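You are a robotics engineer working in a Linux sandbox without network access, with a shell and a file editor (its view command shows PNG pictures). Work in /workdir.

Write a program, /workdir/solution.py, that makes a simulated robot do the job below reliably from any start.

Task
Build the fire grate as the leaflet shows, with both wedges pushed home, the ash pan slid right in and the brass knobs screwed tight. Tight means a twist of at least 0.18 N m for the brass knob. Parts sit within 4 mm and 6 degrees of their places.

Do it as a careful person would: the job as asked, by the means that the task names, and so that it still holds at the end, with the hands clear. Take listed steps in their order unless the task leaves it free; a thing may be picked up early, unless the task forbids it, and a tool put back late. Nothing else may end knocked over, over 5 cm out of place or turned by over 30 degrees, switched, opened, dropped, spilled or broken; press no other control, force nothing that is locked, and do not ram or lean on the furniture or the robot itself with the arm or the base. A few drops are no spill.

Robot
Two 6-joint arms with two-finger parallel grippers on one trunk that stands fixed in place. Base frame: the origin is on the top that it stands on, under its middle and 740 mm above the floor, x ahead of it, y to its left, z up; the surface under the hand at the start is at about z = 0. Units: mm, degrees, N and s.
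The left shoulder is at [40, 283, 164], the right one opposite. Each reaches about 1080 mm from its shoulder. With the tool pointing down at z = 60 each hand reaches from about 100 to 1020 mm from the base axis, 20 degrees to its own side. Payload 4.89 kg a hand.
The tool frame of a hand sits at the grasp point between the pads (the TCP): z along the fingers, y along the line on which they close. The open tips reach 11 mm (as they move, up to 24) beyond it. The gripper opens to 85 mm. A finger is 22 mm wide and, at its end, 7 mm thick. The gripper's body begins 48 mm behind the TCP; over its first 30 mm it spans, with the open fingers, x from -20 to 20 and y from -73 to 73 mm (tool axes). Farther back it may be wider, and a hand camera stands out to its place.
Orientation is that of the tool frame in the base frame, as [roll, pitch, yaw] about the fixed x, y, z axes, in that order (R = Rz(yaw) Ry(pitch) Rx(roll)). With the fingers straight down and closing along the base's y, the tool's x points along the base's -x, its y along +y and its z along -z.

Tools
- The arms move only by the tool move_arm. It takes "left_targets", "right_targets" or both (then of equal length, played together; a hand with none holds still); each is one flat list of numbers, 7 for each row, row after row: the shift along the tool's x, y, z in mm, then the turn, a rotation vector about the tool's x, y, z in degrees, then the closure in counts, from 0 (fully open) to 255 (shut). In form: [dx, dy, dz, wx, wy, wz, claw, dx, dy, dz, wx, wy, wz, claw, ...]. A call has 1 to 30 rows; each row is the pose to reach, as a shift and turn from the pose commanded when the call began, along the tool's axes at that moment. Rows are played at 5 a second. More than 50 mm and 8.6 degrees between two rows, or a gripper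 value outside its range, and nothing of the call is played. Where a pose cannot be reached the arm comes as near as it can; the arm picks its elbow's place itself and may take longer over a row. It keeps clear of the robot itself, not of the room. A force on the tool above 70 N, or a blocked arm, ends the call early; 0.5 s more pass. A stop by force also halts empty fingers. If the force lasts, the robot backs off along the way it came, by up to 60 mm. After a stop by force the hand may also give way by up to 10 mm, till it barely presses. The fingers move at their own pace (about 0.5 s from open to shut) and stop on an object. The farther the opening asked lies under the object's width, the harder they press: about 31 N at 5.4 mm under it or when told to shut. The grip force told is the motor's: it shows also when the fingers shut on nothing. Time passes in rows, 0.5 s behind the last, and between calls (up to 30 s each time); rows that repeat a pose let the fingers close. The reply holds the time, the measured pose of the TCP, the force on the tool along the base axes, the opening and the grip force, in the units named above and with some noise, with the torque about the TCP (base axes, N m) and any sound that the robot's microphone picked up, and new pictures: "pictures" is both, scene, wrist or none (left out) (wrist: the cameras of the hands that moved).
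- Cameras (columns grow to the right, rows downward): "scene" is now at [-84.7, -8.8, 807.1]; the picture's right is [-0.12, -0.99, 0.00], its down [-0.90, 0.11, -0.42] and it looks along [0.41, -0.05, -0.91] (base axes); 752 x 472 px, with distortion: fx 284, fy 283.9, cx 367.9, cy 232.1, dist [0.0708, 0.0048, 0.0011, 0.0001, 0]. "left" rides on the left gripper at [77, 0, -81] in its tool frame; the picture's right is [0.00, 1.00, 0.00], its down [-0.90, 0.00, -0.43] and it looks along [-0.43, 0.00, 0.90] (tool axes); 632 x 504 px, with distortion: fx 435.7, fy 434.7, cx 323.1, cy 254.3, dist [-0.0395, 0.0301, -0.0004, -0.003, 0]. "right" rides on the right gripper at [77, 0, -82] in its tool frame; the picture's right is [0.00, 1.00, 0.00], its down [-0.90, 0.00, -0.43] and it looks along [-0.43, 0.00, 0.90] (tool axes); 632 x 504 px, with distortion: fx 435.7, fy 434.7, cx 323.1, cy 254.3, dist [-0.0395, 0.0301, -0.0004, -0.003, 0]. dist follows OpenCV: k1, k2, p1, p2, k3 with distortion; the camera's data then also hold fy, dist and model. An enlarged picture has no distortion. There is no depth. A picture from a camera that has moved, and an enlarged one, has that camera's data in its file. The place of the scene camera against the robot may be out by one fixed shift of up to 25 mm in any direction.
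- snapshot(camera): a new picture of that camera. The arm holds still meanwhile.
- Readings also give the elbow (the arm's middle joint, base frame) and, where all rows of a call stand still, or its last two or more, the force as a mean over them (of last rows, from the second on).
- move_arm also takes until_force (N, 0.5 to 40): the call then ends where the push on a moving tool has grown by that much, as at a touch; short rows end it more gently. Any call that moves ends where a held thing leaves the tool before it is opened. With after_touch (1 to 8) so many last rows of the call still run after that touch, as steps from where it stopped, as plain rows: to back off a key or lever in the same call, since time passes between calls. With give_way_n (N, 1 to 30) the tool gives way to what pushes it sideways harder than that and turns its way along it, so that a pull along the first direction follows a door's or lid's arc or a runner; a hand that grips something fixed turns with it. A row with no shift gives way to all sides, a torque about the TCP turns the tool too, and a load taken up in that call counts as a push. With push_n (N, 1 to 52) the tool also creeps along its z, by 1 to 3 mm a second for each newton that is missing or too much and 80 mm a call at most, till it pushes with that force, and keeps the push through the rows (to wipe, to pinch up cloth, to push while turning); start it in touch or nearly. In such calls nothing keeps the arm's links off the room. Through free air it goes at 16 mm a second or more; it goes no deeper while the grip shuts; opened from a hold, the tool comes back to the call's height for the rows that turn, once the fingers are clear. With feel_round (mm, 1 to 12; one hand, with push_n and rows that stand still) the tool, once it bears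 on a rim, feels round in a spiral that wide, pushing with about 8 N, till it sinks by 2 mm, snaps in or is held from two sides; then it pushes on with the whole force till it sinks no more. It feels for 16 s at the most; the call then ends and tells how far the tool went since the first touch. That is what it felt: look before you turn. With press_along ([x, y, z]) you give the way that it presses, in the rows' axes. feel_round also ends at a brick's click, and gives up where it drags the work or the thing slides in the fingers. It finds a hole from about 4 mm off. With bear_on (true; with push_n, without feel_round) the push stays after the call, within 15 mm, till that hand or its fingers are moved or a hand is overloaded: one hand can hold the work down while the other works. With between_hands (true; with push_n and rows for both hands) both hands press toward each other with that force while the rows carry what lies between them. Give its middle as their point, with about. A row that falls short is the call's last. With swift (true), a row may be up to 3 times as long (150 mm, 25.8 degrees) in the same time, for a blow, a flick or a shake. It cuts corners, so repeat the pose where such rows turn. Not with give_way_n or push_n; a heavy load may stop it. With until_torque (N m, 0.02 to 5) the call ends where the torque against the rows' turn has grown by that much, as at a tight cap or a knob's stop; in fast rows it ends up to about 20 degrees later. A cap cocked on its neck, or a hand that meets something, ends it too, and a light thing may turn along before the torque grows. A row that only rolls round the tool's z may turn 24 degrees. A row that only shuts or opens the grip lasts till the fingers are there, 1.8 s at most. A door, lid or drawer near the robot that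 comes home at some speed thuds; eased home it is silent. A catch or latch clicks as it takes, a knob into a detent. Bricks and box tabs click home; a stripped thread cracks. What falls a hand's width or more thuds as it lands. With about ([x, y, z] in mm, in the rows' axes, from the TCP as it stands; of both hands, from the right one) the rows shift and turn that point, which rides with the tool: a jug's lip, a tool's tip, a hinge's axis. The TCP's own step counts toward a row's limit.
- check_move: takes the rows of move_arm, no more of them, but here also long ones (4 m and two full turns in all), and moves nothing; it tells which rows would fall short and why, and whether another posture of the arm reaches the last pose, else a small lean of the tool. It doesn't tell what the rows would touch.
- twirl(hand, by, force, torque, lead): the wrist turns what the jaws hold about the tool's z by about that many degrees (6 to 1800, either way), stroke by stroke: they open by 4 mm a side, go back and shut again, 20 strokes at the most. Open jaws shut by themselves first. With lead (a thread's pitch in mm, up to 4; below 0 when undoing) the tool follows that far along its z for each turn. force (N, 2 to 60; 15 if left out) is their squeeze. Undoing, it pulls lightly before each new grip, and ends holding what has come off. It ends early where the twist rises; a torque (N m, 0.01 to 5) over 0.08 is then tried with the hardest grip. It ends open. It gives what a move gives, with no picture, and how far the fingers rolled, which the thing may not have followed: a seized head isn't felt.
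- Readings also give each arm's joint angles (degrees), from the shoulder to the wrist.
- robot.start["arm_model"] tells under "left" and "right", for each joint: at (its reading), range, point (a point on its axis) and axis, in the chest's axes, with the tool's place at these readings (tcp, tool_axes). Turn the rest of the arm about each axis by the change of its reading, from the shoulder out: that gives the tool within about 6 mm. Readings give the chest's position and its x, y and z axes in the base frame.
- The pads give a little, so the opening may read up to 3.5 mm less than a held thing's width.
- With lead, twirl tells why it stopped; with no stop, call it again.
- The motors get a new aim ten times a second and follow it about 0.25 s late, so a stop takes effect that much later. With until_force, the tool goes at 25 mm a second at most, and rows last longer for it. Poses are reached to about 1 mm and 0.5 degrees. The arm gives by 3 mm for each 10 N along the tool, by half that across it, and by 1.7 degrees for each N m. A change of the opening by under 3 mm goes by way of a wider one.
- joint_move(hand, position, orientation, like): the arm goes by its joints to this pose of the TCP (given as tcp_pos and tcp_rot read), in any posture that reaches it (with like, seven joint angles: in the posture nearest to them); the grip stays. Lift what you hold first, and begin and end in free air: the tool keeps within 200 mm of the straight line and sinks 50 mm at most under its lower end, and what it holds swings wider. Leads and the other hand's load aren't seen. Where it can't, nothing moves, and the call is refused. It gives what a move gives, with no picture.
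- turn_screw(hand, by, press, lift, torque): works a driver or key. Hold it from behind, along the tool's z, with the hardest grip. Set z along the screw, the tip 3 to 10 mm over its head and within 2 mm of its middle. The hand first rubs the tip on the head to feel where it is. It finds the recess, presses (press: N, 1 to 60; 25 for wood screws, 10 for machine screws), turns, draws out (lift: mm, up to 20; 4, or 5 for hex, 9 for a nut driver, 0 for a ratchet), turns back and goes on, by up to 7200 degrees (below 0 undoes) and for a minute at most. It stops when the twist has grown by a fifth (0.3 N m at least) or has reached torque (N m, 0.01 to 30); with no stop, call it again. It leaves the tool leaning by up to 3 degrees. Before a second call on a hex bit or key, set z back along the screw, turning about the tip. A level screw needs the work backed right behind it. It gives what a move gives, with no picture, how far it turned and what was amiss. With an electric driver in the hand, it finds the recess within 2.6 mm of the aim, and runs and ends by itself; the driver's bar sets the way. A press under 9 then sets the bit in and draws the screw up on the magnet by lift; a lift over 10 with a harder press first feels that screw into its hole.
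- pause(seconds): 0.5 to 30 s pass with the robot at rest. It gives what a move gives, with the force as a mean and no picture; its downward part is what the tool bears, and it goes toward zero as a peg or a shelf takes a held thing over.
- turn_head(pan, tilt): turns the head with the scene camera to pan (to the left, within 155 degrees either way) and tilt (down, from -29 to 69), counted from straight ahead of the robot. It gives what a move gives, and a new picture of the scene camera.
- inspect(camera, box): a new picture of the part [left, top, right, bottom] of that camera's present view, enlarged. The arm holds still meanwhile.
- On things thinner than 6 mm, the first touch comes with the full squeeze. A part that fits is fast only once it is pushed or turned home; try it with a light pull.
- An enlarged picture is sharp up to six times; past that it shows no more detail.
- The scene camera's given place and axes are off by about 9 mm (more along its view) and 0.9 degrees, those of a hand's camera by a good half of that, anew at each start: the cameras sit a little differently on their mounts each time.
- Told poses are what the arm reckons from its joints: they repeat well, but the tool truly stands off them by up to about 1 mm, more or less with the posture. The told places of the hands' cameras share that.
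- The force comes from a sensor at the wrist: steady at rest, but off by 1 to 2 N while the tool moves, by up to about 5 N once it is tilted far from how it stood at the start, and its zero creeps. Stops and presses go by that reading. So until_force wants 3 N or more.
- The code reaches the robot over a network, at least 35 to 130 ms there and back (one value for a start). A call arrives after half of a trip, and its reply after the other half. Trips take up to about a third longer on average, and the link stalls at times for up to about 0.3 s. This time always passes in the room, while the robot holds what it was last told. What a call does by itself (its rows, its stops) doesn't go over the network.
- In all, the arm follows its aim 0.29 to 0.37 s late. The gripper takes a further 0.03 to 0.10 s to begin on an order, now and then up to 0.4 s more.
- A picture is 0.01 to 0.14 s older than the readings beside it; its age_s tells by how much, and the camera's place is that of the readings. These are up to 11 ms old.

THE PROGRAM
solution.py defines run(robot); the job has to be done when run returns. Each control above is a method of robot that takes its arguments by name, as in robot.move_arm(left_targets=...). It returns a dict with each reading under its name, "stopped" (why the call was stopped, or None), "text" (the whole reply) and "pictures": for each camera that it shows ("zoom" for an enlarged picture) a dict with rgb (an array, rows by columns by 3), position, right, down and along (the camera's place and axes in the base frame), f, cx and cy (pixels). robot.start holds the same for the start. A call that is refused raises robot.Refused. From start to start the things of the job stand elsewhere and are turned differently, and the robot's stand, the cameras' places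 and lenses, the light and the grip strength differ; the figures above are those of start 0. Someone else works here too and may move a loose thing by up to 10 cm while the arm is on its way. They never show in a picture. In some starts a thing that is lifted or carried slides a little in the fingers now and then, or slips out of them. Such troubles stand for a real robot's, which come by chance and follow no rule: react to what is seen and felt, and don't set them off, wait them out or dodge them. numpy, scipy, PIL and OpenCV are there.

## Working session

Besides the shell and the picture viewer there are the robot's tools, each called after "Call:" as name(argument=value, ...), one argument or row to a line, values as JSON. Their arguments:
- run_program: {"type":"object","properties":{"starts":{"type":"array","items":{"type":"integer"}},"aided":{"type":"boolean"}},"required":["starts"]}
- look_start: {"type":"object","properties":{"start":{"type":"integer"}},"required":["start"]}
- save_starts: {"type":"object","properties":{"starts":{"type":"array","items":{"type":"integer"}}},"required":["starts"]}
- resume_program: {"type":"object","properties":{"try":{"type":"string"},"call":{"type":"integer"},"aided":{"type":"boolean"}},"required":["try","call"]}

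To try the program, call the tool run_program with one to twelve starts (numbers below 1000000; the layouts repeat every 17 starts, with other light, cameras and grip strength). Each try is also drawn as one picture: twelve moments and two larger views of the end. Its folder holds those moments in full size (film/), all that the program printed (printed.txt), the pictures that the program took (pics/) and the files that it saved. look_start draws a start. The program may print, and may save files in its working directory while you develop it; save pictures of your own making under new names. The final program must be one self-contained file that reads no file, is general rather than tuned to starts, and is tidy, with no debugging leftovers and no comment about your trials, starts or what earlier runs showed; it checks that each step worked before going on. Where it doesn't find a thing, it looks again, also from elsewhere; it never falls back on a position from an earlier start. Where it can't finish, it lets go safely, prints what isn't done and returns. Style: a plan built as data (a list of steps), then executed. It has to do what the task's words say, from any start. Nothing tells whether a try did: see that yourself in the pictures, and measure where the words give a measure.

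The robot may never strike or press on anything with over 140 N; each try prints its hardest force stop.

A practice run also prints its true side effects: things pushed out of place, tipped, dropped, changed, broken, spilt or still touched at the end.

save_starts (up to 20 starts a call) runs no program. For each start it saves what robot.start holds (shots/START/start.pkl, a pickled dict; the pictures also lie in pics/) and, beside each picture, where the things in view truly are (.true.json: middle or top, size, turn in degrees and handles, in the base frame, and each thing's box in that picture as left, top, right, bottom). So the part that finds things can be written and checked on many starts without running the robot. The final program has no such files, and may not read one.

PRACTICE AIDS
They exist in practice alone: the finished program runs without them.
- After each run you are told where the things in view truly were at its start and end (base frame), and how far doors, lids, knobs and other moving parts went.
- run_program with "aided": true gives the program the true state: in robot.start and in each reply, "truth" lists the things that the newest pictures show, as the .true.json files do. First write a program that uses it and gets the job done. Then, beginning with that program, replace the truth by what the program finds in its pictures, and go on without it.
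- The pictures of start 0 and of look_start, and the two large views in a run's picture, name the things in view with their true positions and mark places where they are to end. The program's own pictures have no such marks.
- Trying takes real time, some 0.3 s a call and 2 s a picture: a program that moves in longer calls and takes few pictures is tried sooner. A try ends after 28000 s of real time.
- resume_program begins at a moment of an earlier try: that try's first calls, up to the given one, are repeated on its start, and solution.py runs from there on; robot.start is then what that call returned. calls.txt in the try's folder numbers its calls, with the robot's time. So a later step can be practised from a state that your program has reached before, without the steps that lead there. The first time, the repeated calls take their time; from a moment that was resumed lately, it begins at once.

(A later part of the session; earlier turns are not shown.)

View /workdir/v/m0.png

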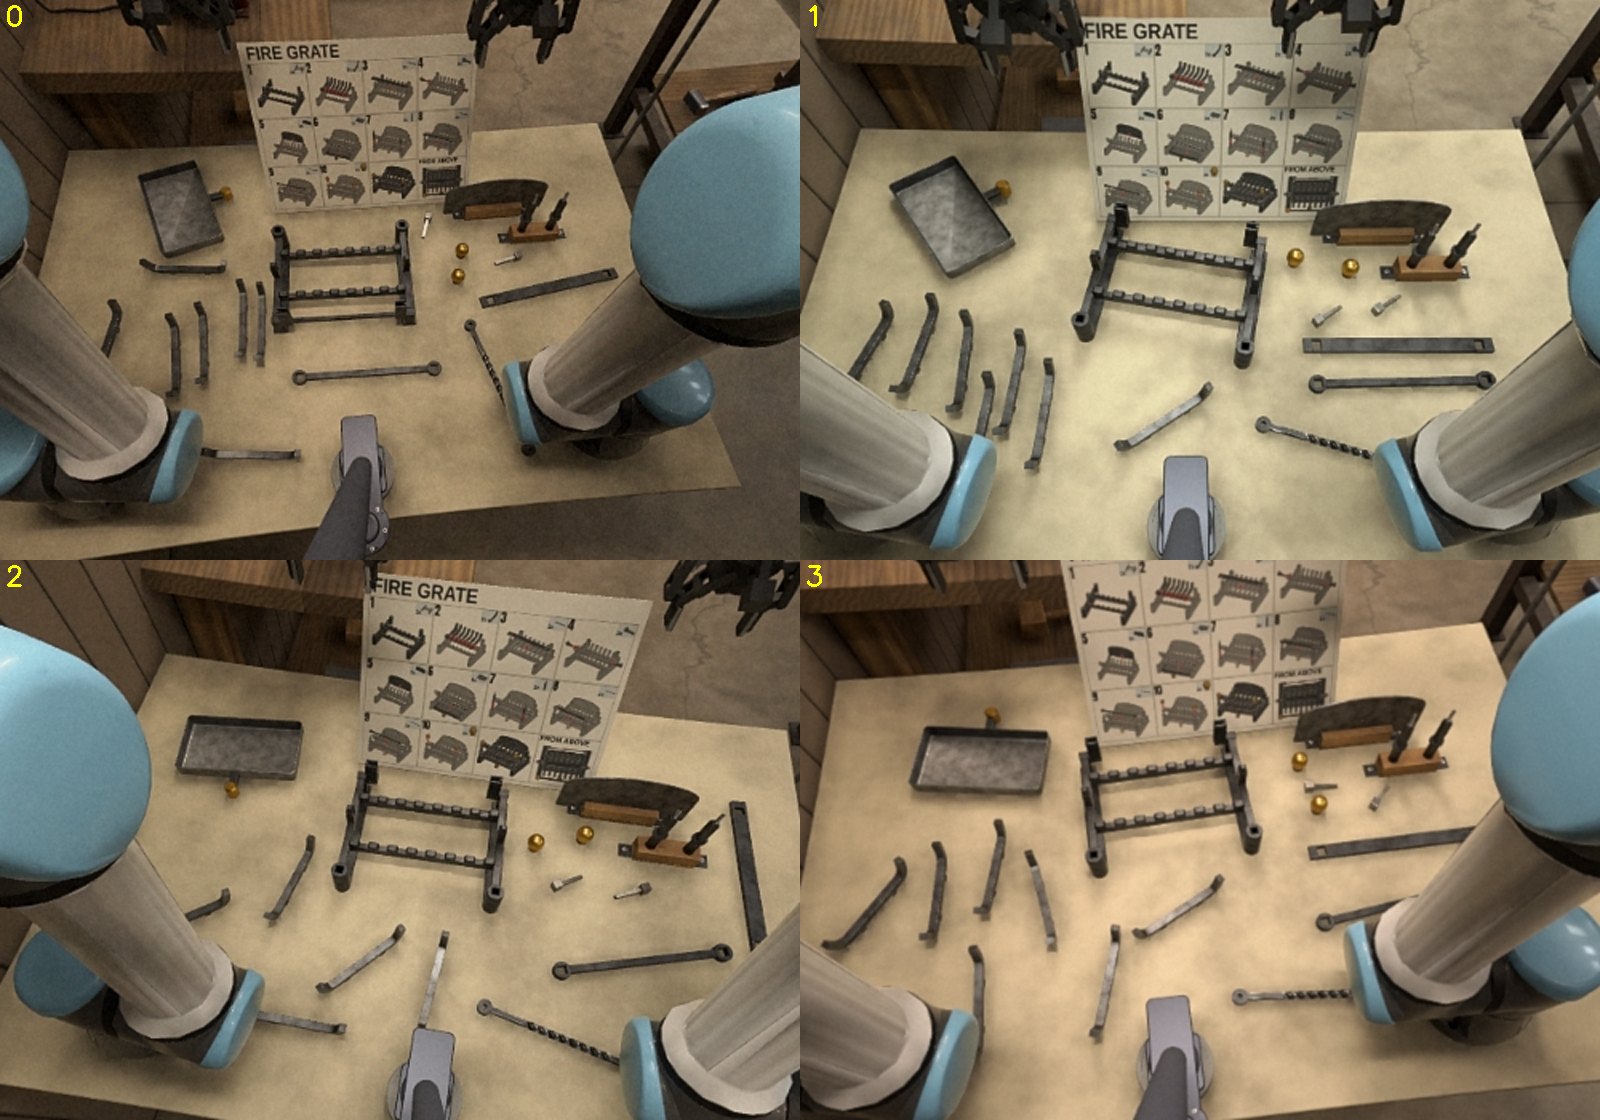

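View /workdir/v/m1.png

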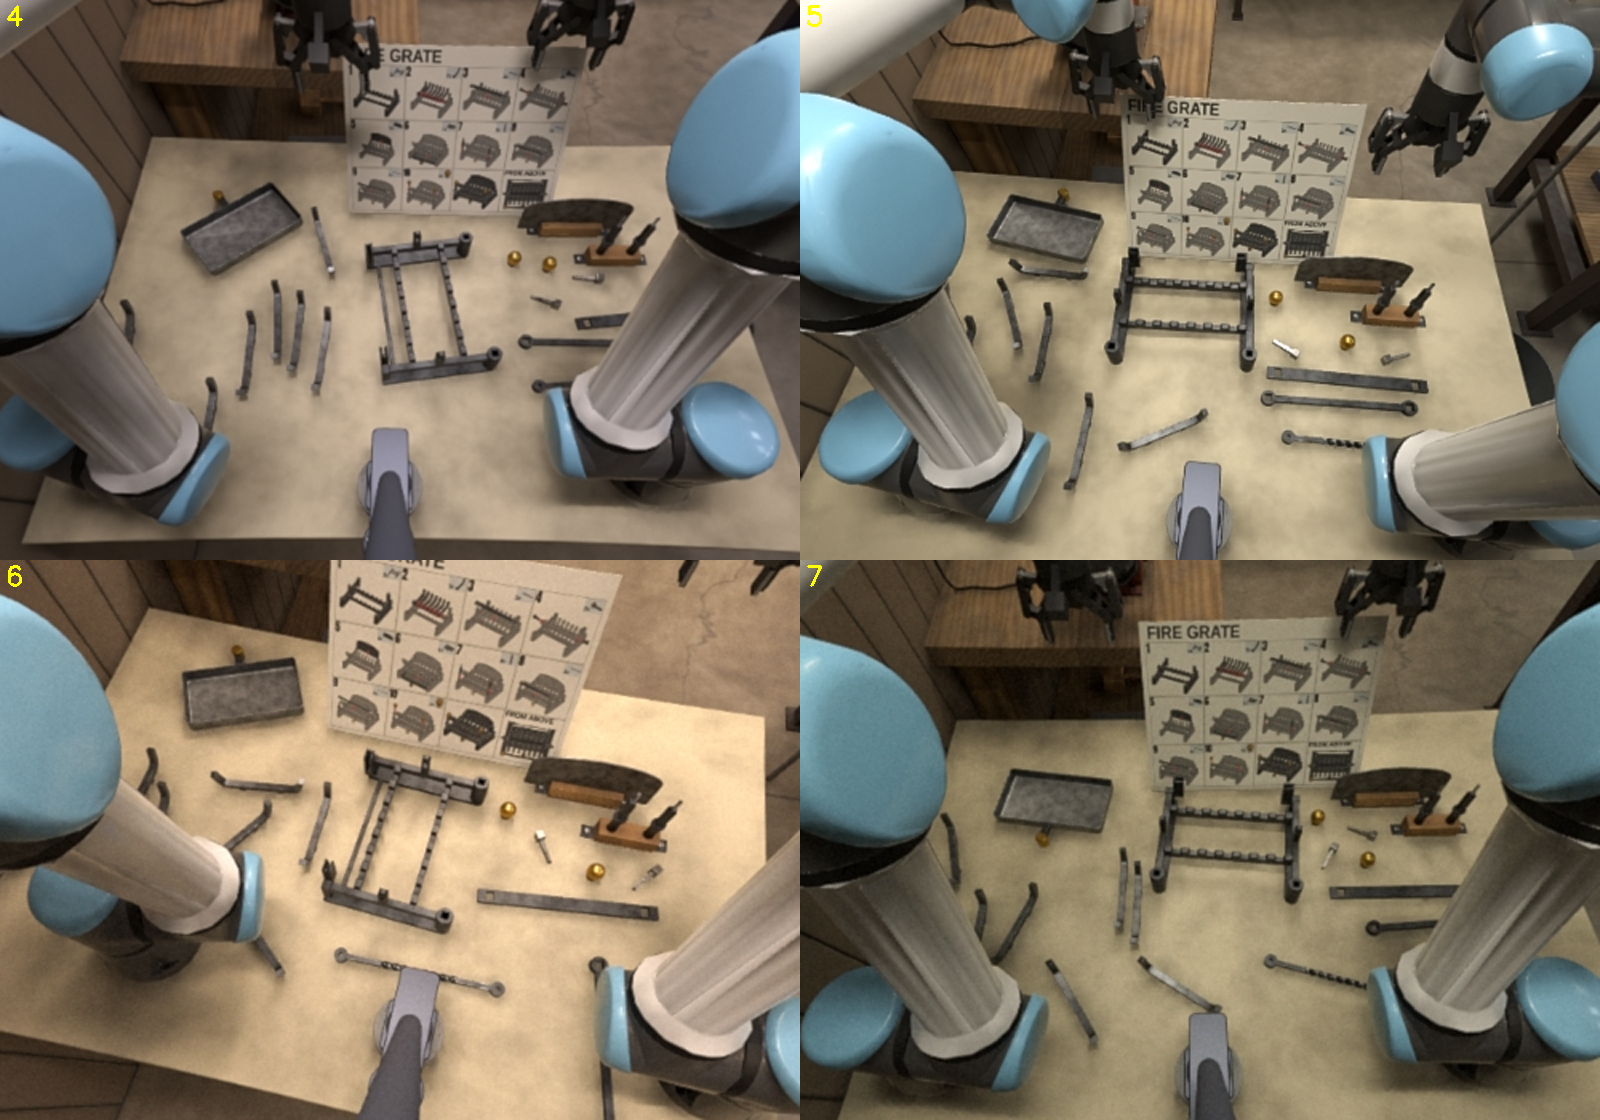

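View /workdir/v/m2.png

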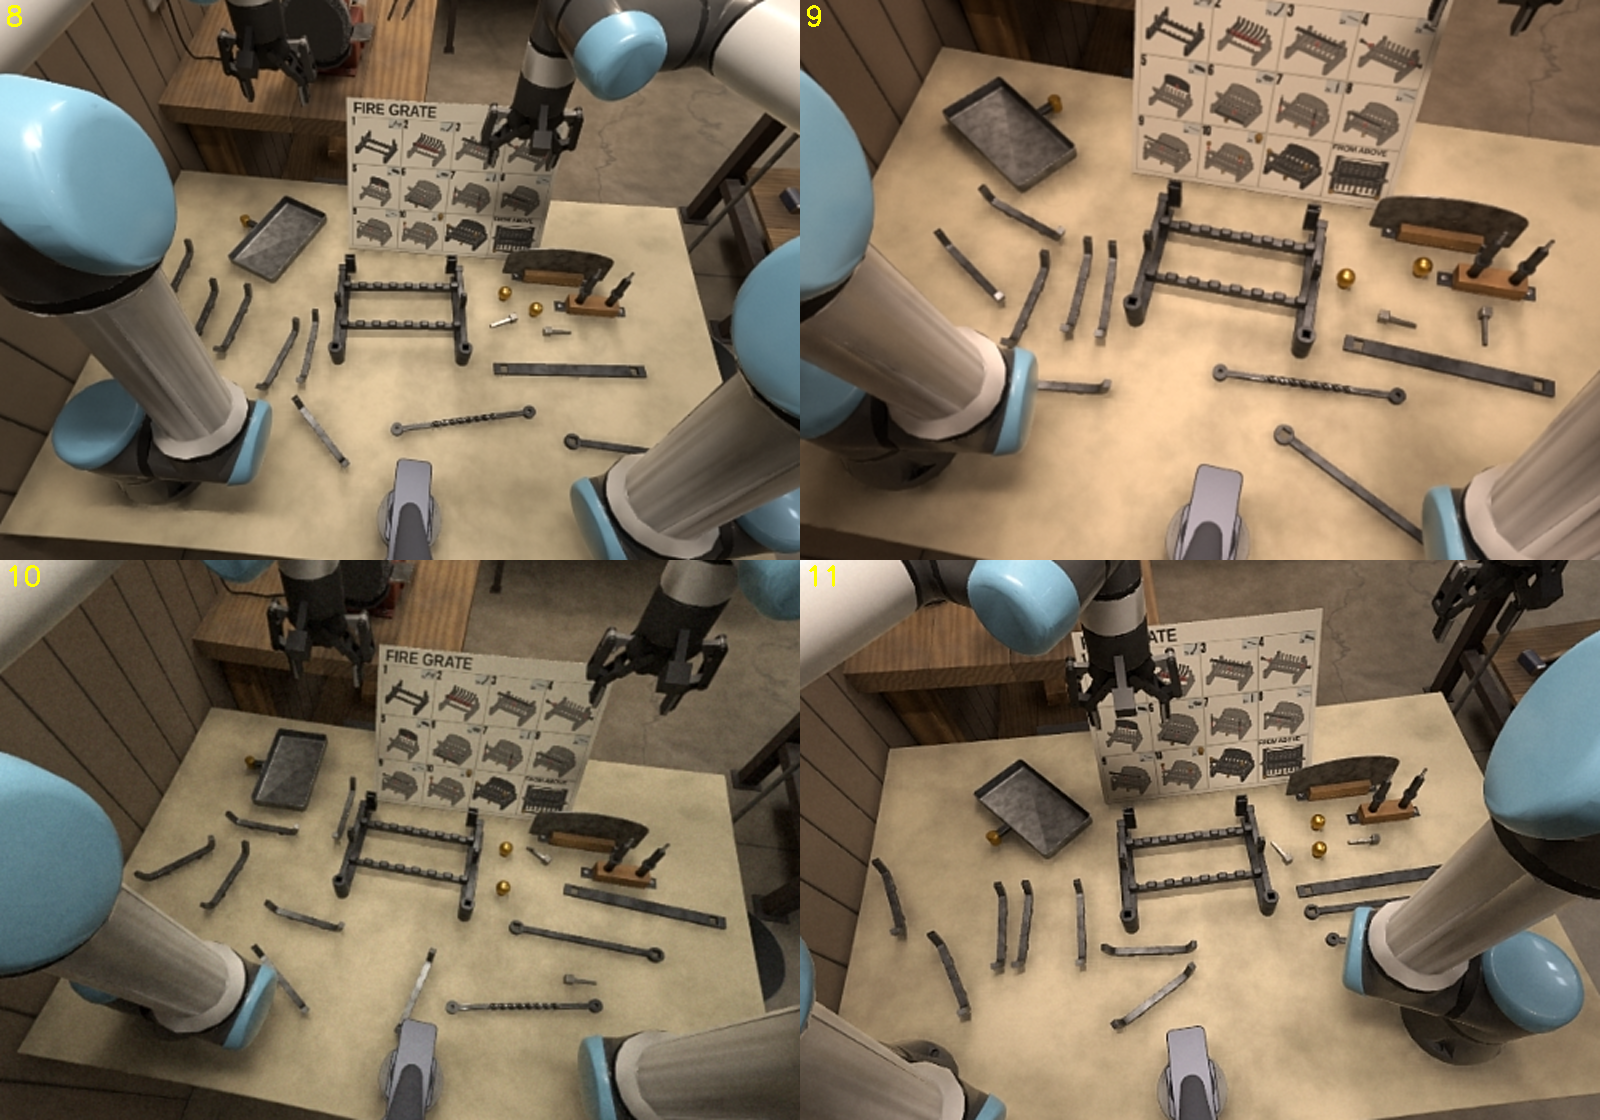

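View /workdir/v/m3.png

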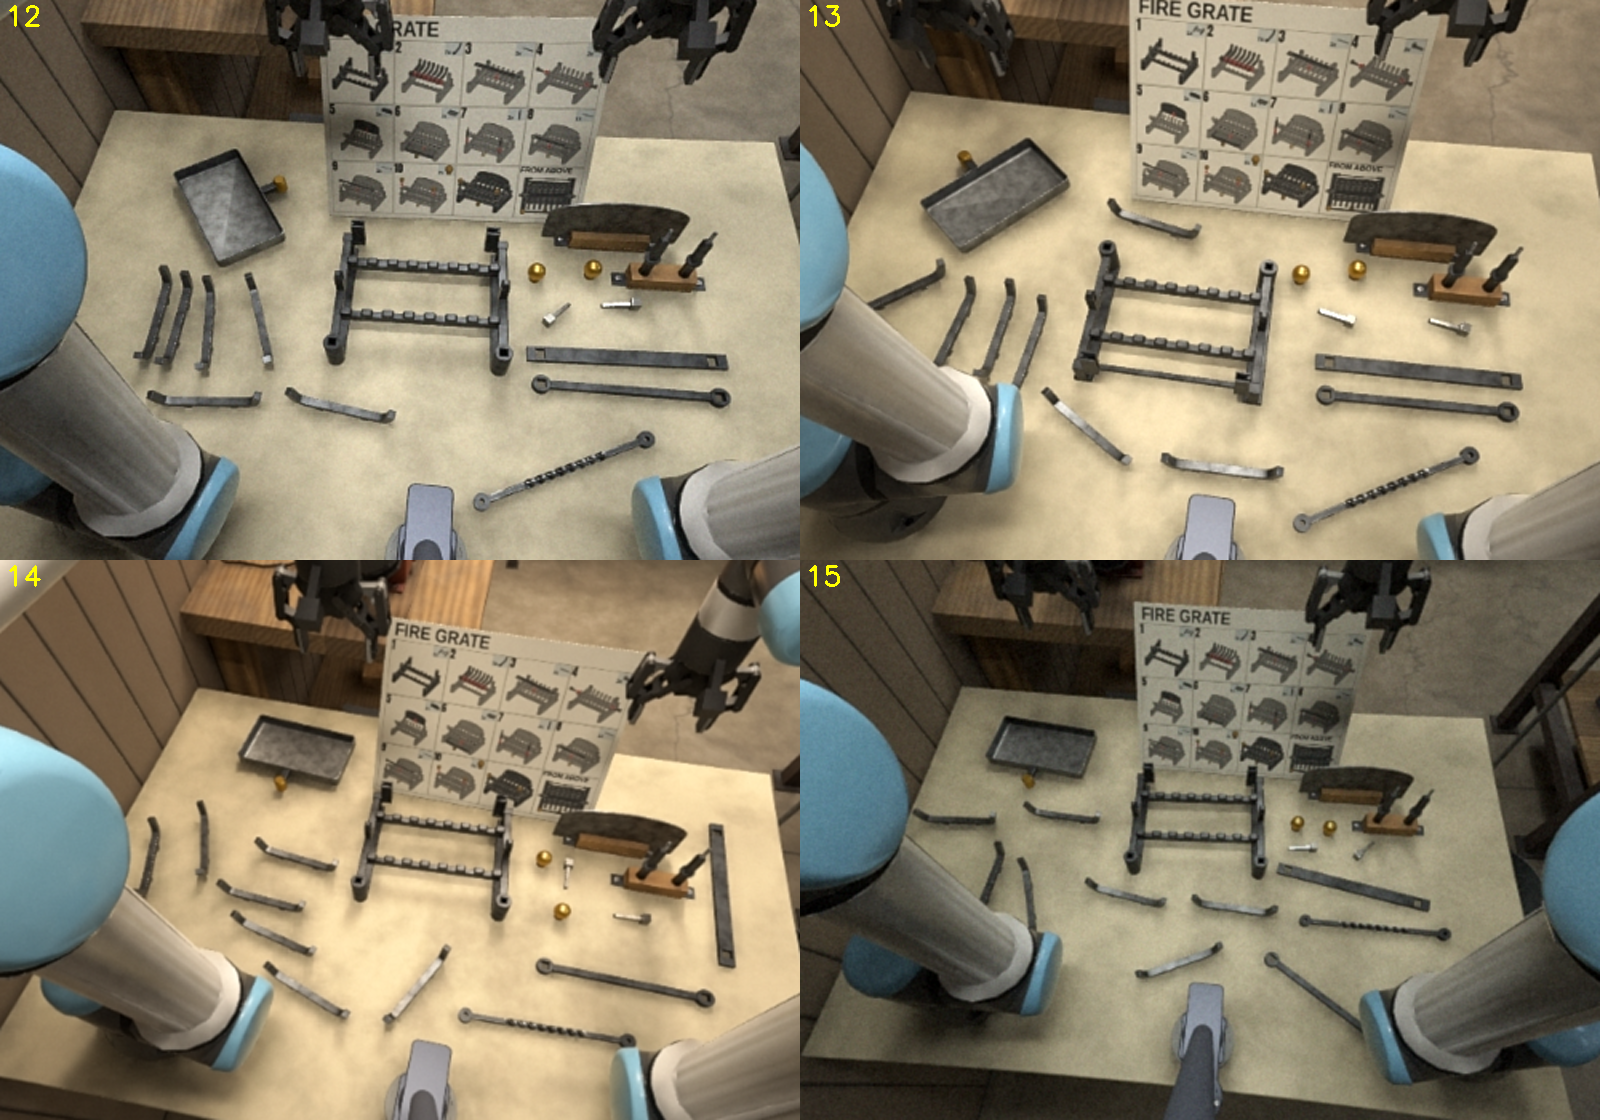

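```bash
cd /workdir; cat > solution.py <<'E'
import numpy as np, cv2, time
def run(robot):
    print([a for a in dir(robot) if not a.startswith('_')])
    # leaflet in start 12: approx px 320..500, 35..170
    for r in range(3):
        for c in range(2):
            l=320+c*85; t=50+r*38
            rep=robot.inspect(camera='scene',box=[l,t,l+100,t+55])
            p=rep['pictures']
            print({k:{a:(b if a!='rgb' else b.shape) for a,b in v.items()} for k,v in p.items()})
    print(rep['text'])
    print(rep.get('truth'))
    for box in ([310,160,450,275],[440,150,580,250],[440,230,580,355],[200,110,320,270]):
        robot.inspect(camera='scene',box=box)
E
```

```text
(no output)
```

Call:
run_program(
  starts=[12],
  aided=true,
)

```text
start 12: the program ran to its end; ended at 1 s after 10 calls; force stops 0; side effects: none; picture: runs/002_start12/film.png
truly, at the start (base frame, mm): grate frame middle [367.0, 32.0, 44.0], turned -89.0 degrees; grate bar middle [313.0, 434.0, 20.0], turned -178.0 degrees; grate bar middle [307.0, 400.0, 20.0], turned 1.0 degrees; grate bar middle [190.0, 132.0, 20.0], turned 82.0 degrees; grate bar middle [186.0, 322.0, 20.0], turned 94.0 degrees; grate bar middle [302.0, 353.0, 20.0], turned 10.0 degrees; grate bar middle [316.0, 274.0, 20.0], turned 22.0 degrees; flat keeper middle [307.0, -273.0, 4.0], turned -88.0 degrees; bright wedge middle [373.0, -179.0, 9.0], turned 136.0 degrees; front post middle [445.0, -306.0, 69.0], turned -90.0 degrees; bright wedge middle [395.0, -273.0, 9.0], turned -87.0 degrees; front post middle [445.0, -364.0, 69.0], turned -90.0 degrees; plain rail middle [254.0, -273.0, 6.0], turned -90.0 degrees; twisted rail middle [132.0, -179.0, 6.0], turned -65.0 degrees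; arched fireback middle [515.0, -260.0, 54.0], turned -90.0 degrees; ash pan middle [547.0, 353.0, 14.0], turned 34.0 degrees
truly, at the end (base frame, mm): grate frame middle [367.0, 32.0, 44.0], turned -89.0 degrees; grate bar middle [313.0, 434.0, 20.0], turned -178.0 degrees; grate bar middle [307.0, 400.0, 20.0], turned 1.0 degrees; grate bar middle [190.0, 132.0, 20.0], turned 82.0 degrees; grate bar middle [186.0, 322.0, 20.0], turned 94.0 degrees; grate bar middle [302.0, 353.0, 20.0], turned 10.0 degrees; grate bar middle [316.0, 274.0, 20.0], turned 22.0 degrees; flat keeper middle [307.0, -273.0, 4.0], turned -88.0 degrees; bright wedge middle [373.0, -179.0, 9.0], turned 136.0 degrees; front post middle [445.0, -306.0, 69.0], turned -90.0 degrees; bright wedge middle [395.0, -273.0, 9.0], turned -87.0 degrees; front post middle [445.0, -364.0, 69.0], turned -90.0 degrees; plain rail middle [254.0, -273.0, 6.0], turned -90.0 degrees; twisted rail middle [132.0, -179.0, 6.0], turned -65.0 degrees; arched fireback middle [515.0, -260.0, 54.0], turned -90.0 degrees; ash pan middle [547.0, 353.0, 14.0], turned 34.0 degrees
om': {'position': array([-80.3,   7.7, 810.4]), 'right': array([ 0.0961, -0.9954,  0.    ]), 'down': array([-0.8877, -0.0857, -0.4524]), 'along': array([ 0.4503,  0.0435, -0.8918]), 'f': 2821.0, 'cx': -281.1, 'cy': 830.4, 'age_s': 0.042, 'rgb': (472, 752, 3)}}
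7.62 times; it has an f, cx and cy of its own
[{'name': 'grate frame', 'centre': [367.0, 32.0, 44.0], 'size': [271.0, 211.0, 87.0], 'yaw': -89.0, 'tilt': 0, 'foot_top_z': [0.0, 87.0]}, {'name': 'grate bar', 'centre': [313.0, 434.0, 20.0], 'size': [159.0, 12.0, 41.0], 'yaw': -178.0, 'tilt': 0, 'foot_top_z': [0.0, 41.0]}, {'name': 'grate bar', 'centre': [307.0, 400.0, 20.0], 'size': [159.0, 12.0, 41.0], 'yaw': 1.0, 'tilt': 0, 'foot_top_z': [0.0, 41.0]}, {'name': 'grate bar', 'centre': [190.0, 132.0, 20.0], 'size': [159.0, 12.0, 41.0], 'yaw': 82.0, 'tilt': 0, 'foot_top_z': [0.0, 41.0]}, {'name': 'grate bar', 'centre': [186.0, 322.0, 20.0], 'size': [159.0, 12.0, 41.0], 'yaw': 94.0, 'tilt': 0, 'foot_top_z': [0.0, 41.0]}, {'name': 'grate bar', 'centre': [302.0, 353.0, 20.0], 'size': [159.0, 12.0, 41.0], 'yaw': 10.0, 'tilt': 0, 'foot_top_z': [0.0, 41.0]}, {'name': 'grate bar', 'centre': [316.0, 274.0, 20.0], 'size': [159.0, 12.0, 41.0], 'yaw': 22.0, 'tilt': 0, 'foot_top_z': [0.0, 41.0]}, {'name': 'flat keeper', 'centre': [307.0, -273.0, 4.0], 'size': [284.0, 23.0, 8.0], 'yaw': -88.0, 'tilt': 0, 'foot_top_z': [0.0, 8.0]}, {'name': 'bright wedge', 'centre': [373.0, -179.0, 9.0], 'size': [56.0, 14.0, 18.0], 'yaw': 136.0, 'tilt': 0, 'foot_top_z': [0.0, 18.0]}, {'name': 'front post', 'centre': [445.0, -306.0, 69.0], 'size': [23.0, 23.0, 129.0], 'yaw': -90.0, 'tilt': 0, 'foot_top_z': [4.0, 133.0]}, {'name': 'bright wedge', 'centre': [395.0, -273.0, 9.0], 'size': [56.0, 14.0, 18.0], 'yaw': -87.0, 'tilt': 0, 'foot_top_z': [0.0, 18.0]}, {'name': 'front post', 'centre': [445.0, -364.0, 69.0], 'size': [23.0, 23.0, 129.0], 'yaw': -90.0, 'tilt': 0, 'foot_top_z': [4.0, 133.0]}, {'name': 'plain rail', 'centre': [254.0, -273.0, 6.0], 'size': [270.0, 26.0, 12.0], 'yaw': -90.0, 'tilt': 0, 'foot_top_z':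 [0.0, 12.0]}, {'name': 'twisted rail', 'centre': [132.0, -179.0, 6.0], 'size': [266.0, 22.0, 12.0], 'yaw': -65.0, 'tilt': 0, 'foot_top_z': [0.0, 12.0]}, {'name': 'arched fireback', 'centre': [515.0, -260.0, 54.0], 'size': [210.0, 6.0, 92.0], 'yaw': -90.0, 'tilt': 0, 'foot_top_z': [8.0, 100.0]}, {'name': 'ash pan', 'centre': [547.0, 353.0, 14.0], 'size': [212.0, 166.0, 27.0], 'yaw': 34.0, 'tilt': 0, 'foot_top_z': [0.0, 27.0]}]
```

```bash
cd /workdir; ls -R runs; head -c 700 runs/002_start12/printed.txt; echo; cat runs/002_start12/calls.txt; cat > tile.py <<'E'
import cv2,numpy as np,sys
def tile(ims,cols):
    h=max(i.shape[0] for i in ims); w=max(i.shape[1] for i in ims)
    rows=(len(ims)+cols-1)//cols
    o=np.zeros((rows*h,cols*w,3),np.uint8)
    for k,i in enumerate(ims):
        if i.ndim==2: i=cv2.cvtColor(i,cv2.COLOR_GRAY2BGR)
        o[k//cols*h:k//cols*h+i.shape[0],k%cols*w:k%cols*w+i.shape[1]]=i
    return o
def gam(im,g): return (255*(im/255.)**g).astype(np.uint8)
if __name__=='__main__':
    out,cols,scale,g=sys.argv[1],int(sys.argv[2]),float(sys.argv[3]),float(sys.argv[4])
    ims=[]
    for f in sys.argv[5:]:
        im=gam(cv2.resize(cv2.imread(f),None,fx=scale,fy=scale,interpolation=cv2.INTER_AREA if scale<1 else cv2.INTER_CUBIC),g)
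        cv2.putText(im,f.split('/')[-1][:-4],(4,16),0,0.5,(0,255,255),1)
        ims.append(im)
    cv2.imwrite(out,tile(ims,cols))
E
python3 tile.py v/a.png 2 1.2 0.7 $(ls runs/002_start12/pics/*zoom.png | head -6);python3 tile.py v/b.png 2 1.2 0.7 $(ls runs/002_start12/pics/*zoom.png | tail -4)
```

```text
runs:
002_start12

runs/002_start12:
calls.txt
film
film.png
pics
printed.txt
solution.py

runs/002_start12/film:
00_0s.png
01_0s.png
02_0s.png
03_0s.png
04_0s.png
05_0s.png
06_1s.png
07_1s.png
08_1s.png
09_1s.png
10_1s.png
11_1s.png

runs/002_start12/pics:
000_left.json
000_left.png
000_right.json
000_right.png
000_scene.json
000_scene.png
001_zoom.json
001_zoom.png
002_zoom.json
002_zoom.png
003_zoom.json
003_zoom.png
004_zoom.json
004_zoom.png
005_zoom.json
005_zoom.png
006_zoom.json
006_zoom.png
007_zoom.json
007_zoom.png
008_zoom.json
008_zoom.png
009_zoom.json
009_zoom.png
010_zoom.json
010_zoom.png
['Refused', 'start']
{'zoom': {'position': array([-80.3,   7.7, 810.4]), 'right': array([ 0.0961, -0.9954,  0.    ]), 'down': array([-0.8877, -0.0857, -0.4524]), 'along': array([ 0.4503,  0.0435, -0.8918]), 'f': 2809.7, 'cx': 360.0, 'cy': 1394.3, 'age_s': 0.044, 'rgb': (472, 752, 3)}}
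{'zoom': {'position': array([-80.3,   7.7, 810.4]), 'right': array([ 0.0961, -0.9954,  0.    ]), 'down': array([-0.8877, -0.0857, -0.4524]), 'along': array([ 0.4503,  0.0435, -0.8918]), 'f': 2834.6, 'cx': -279.4, 'cy': 1400.6, 'age_s': 0.034, 'rgb': (472, 752, 3)}}
{'zoom': {'position': array([-80.3,   7.7, 810.4]), 'right': array([ 0.0961, -0.9954,  0.    ]), 'down': array([-0.8877, -0.0857, -0.4524]), 'along'
1 0.1 s inspect
2 0.2 s inspect
3 0.3 s inspect
4 0.4 s inspect
5 0.5 s inspect
6 0.6 s inspect
7 0.7 s inspect
8 0.8 s inspect
9 0.9 s inspect
10 1.0 s inspect
```

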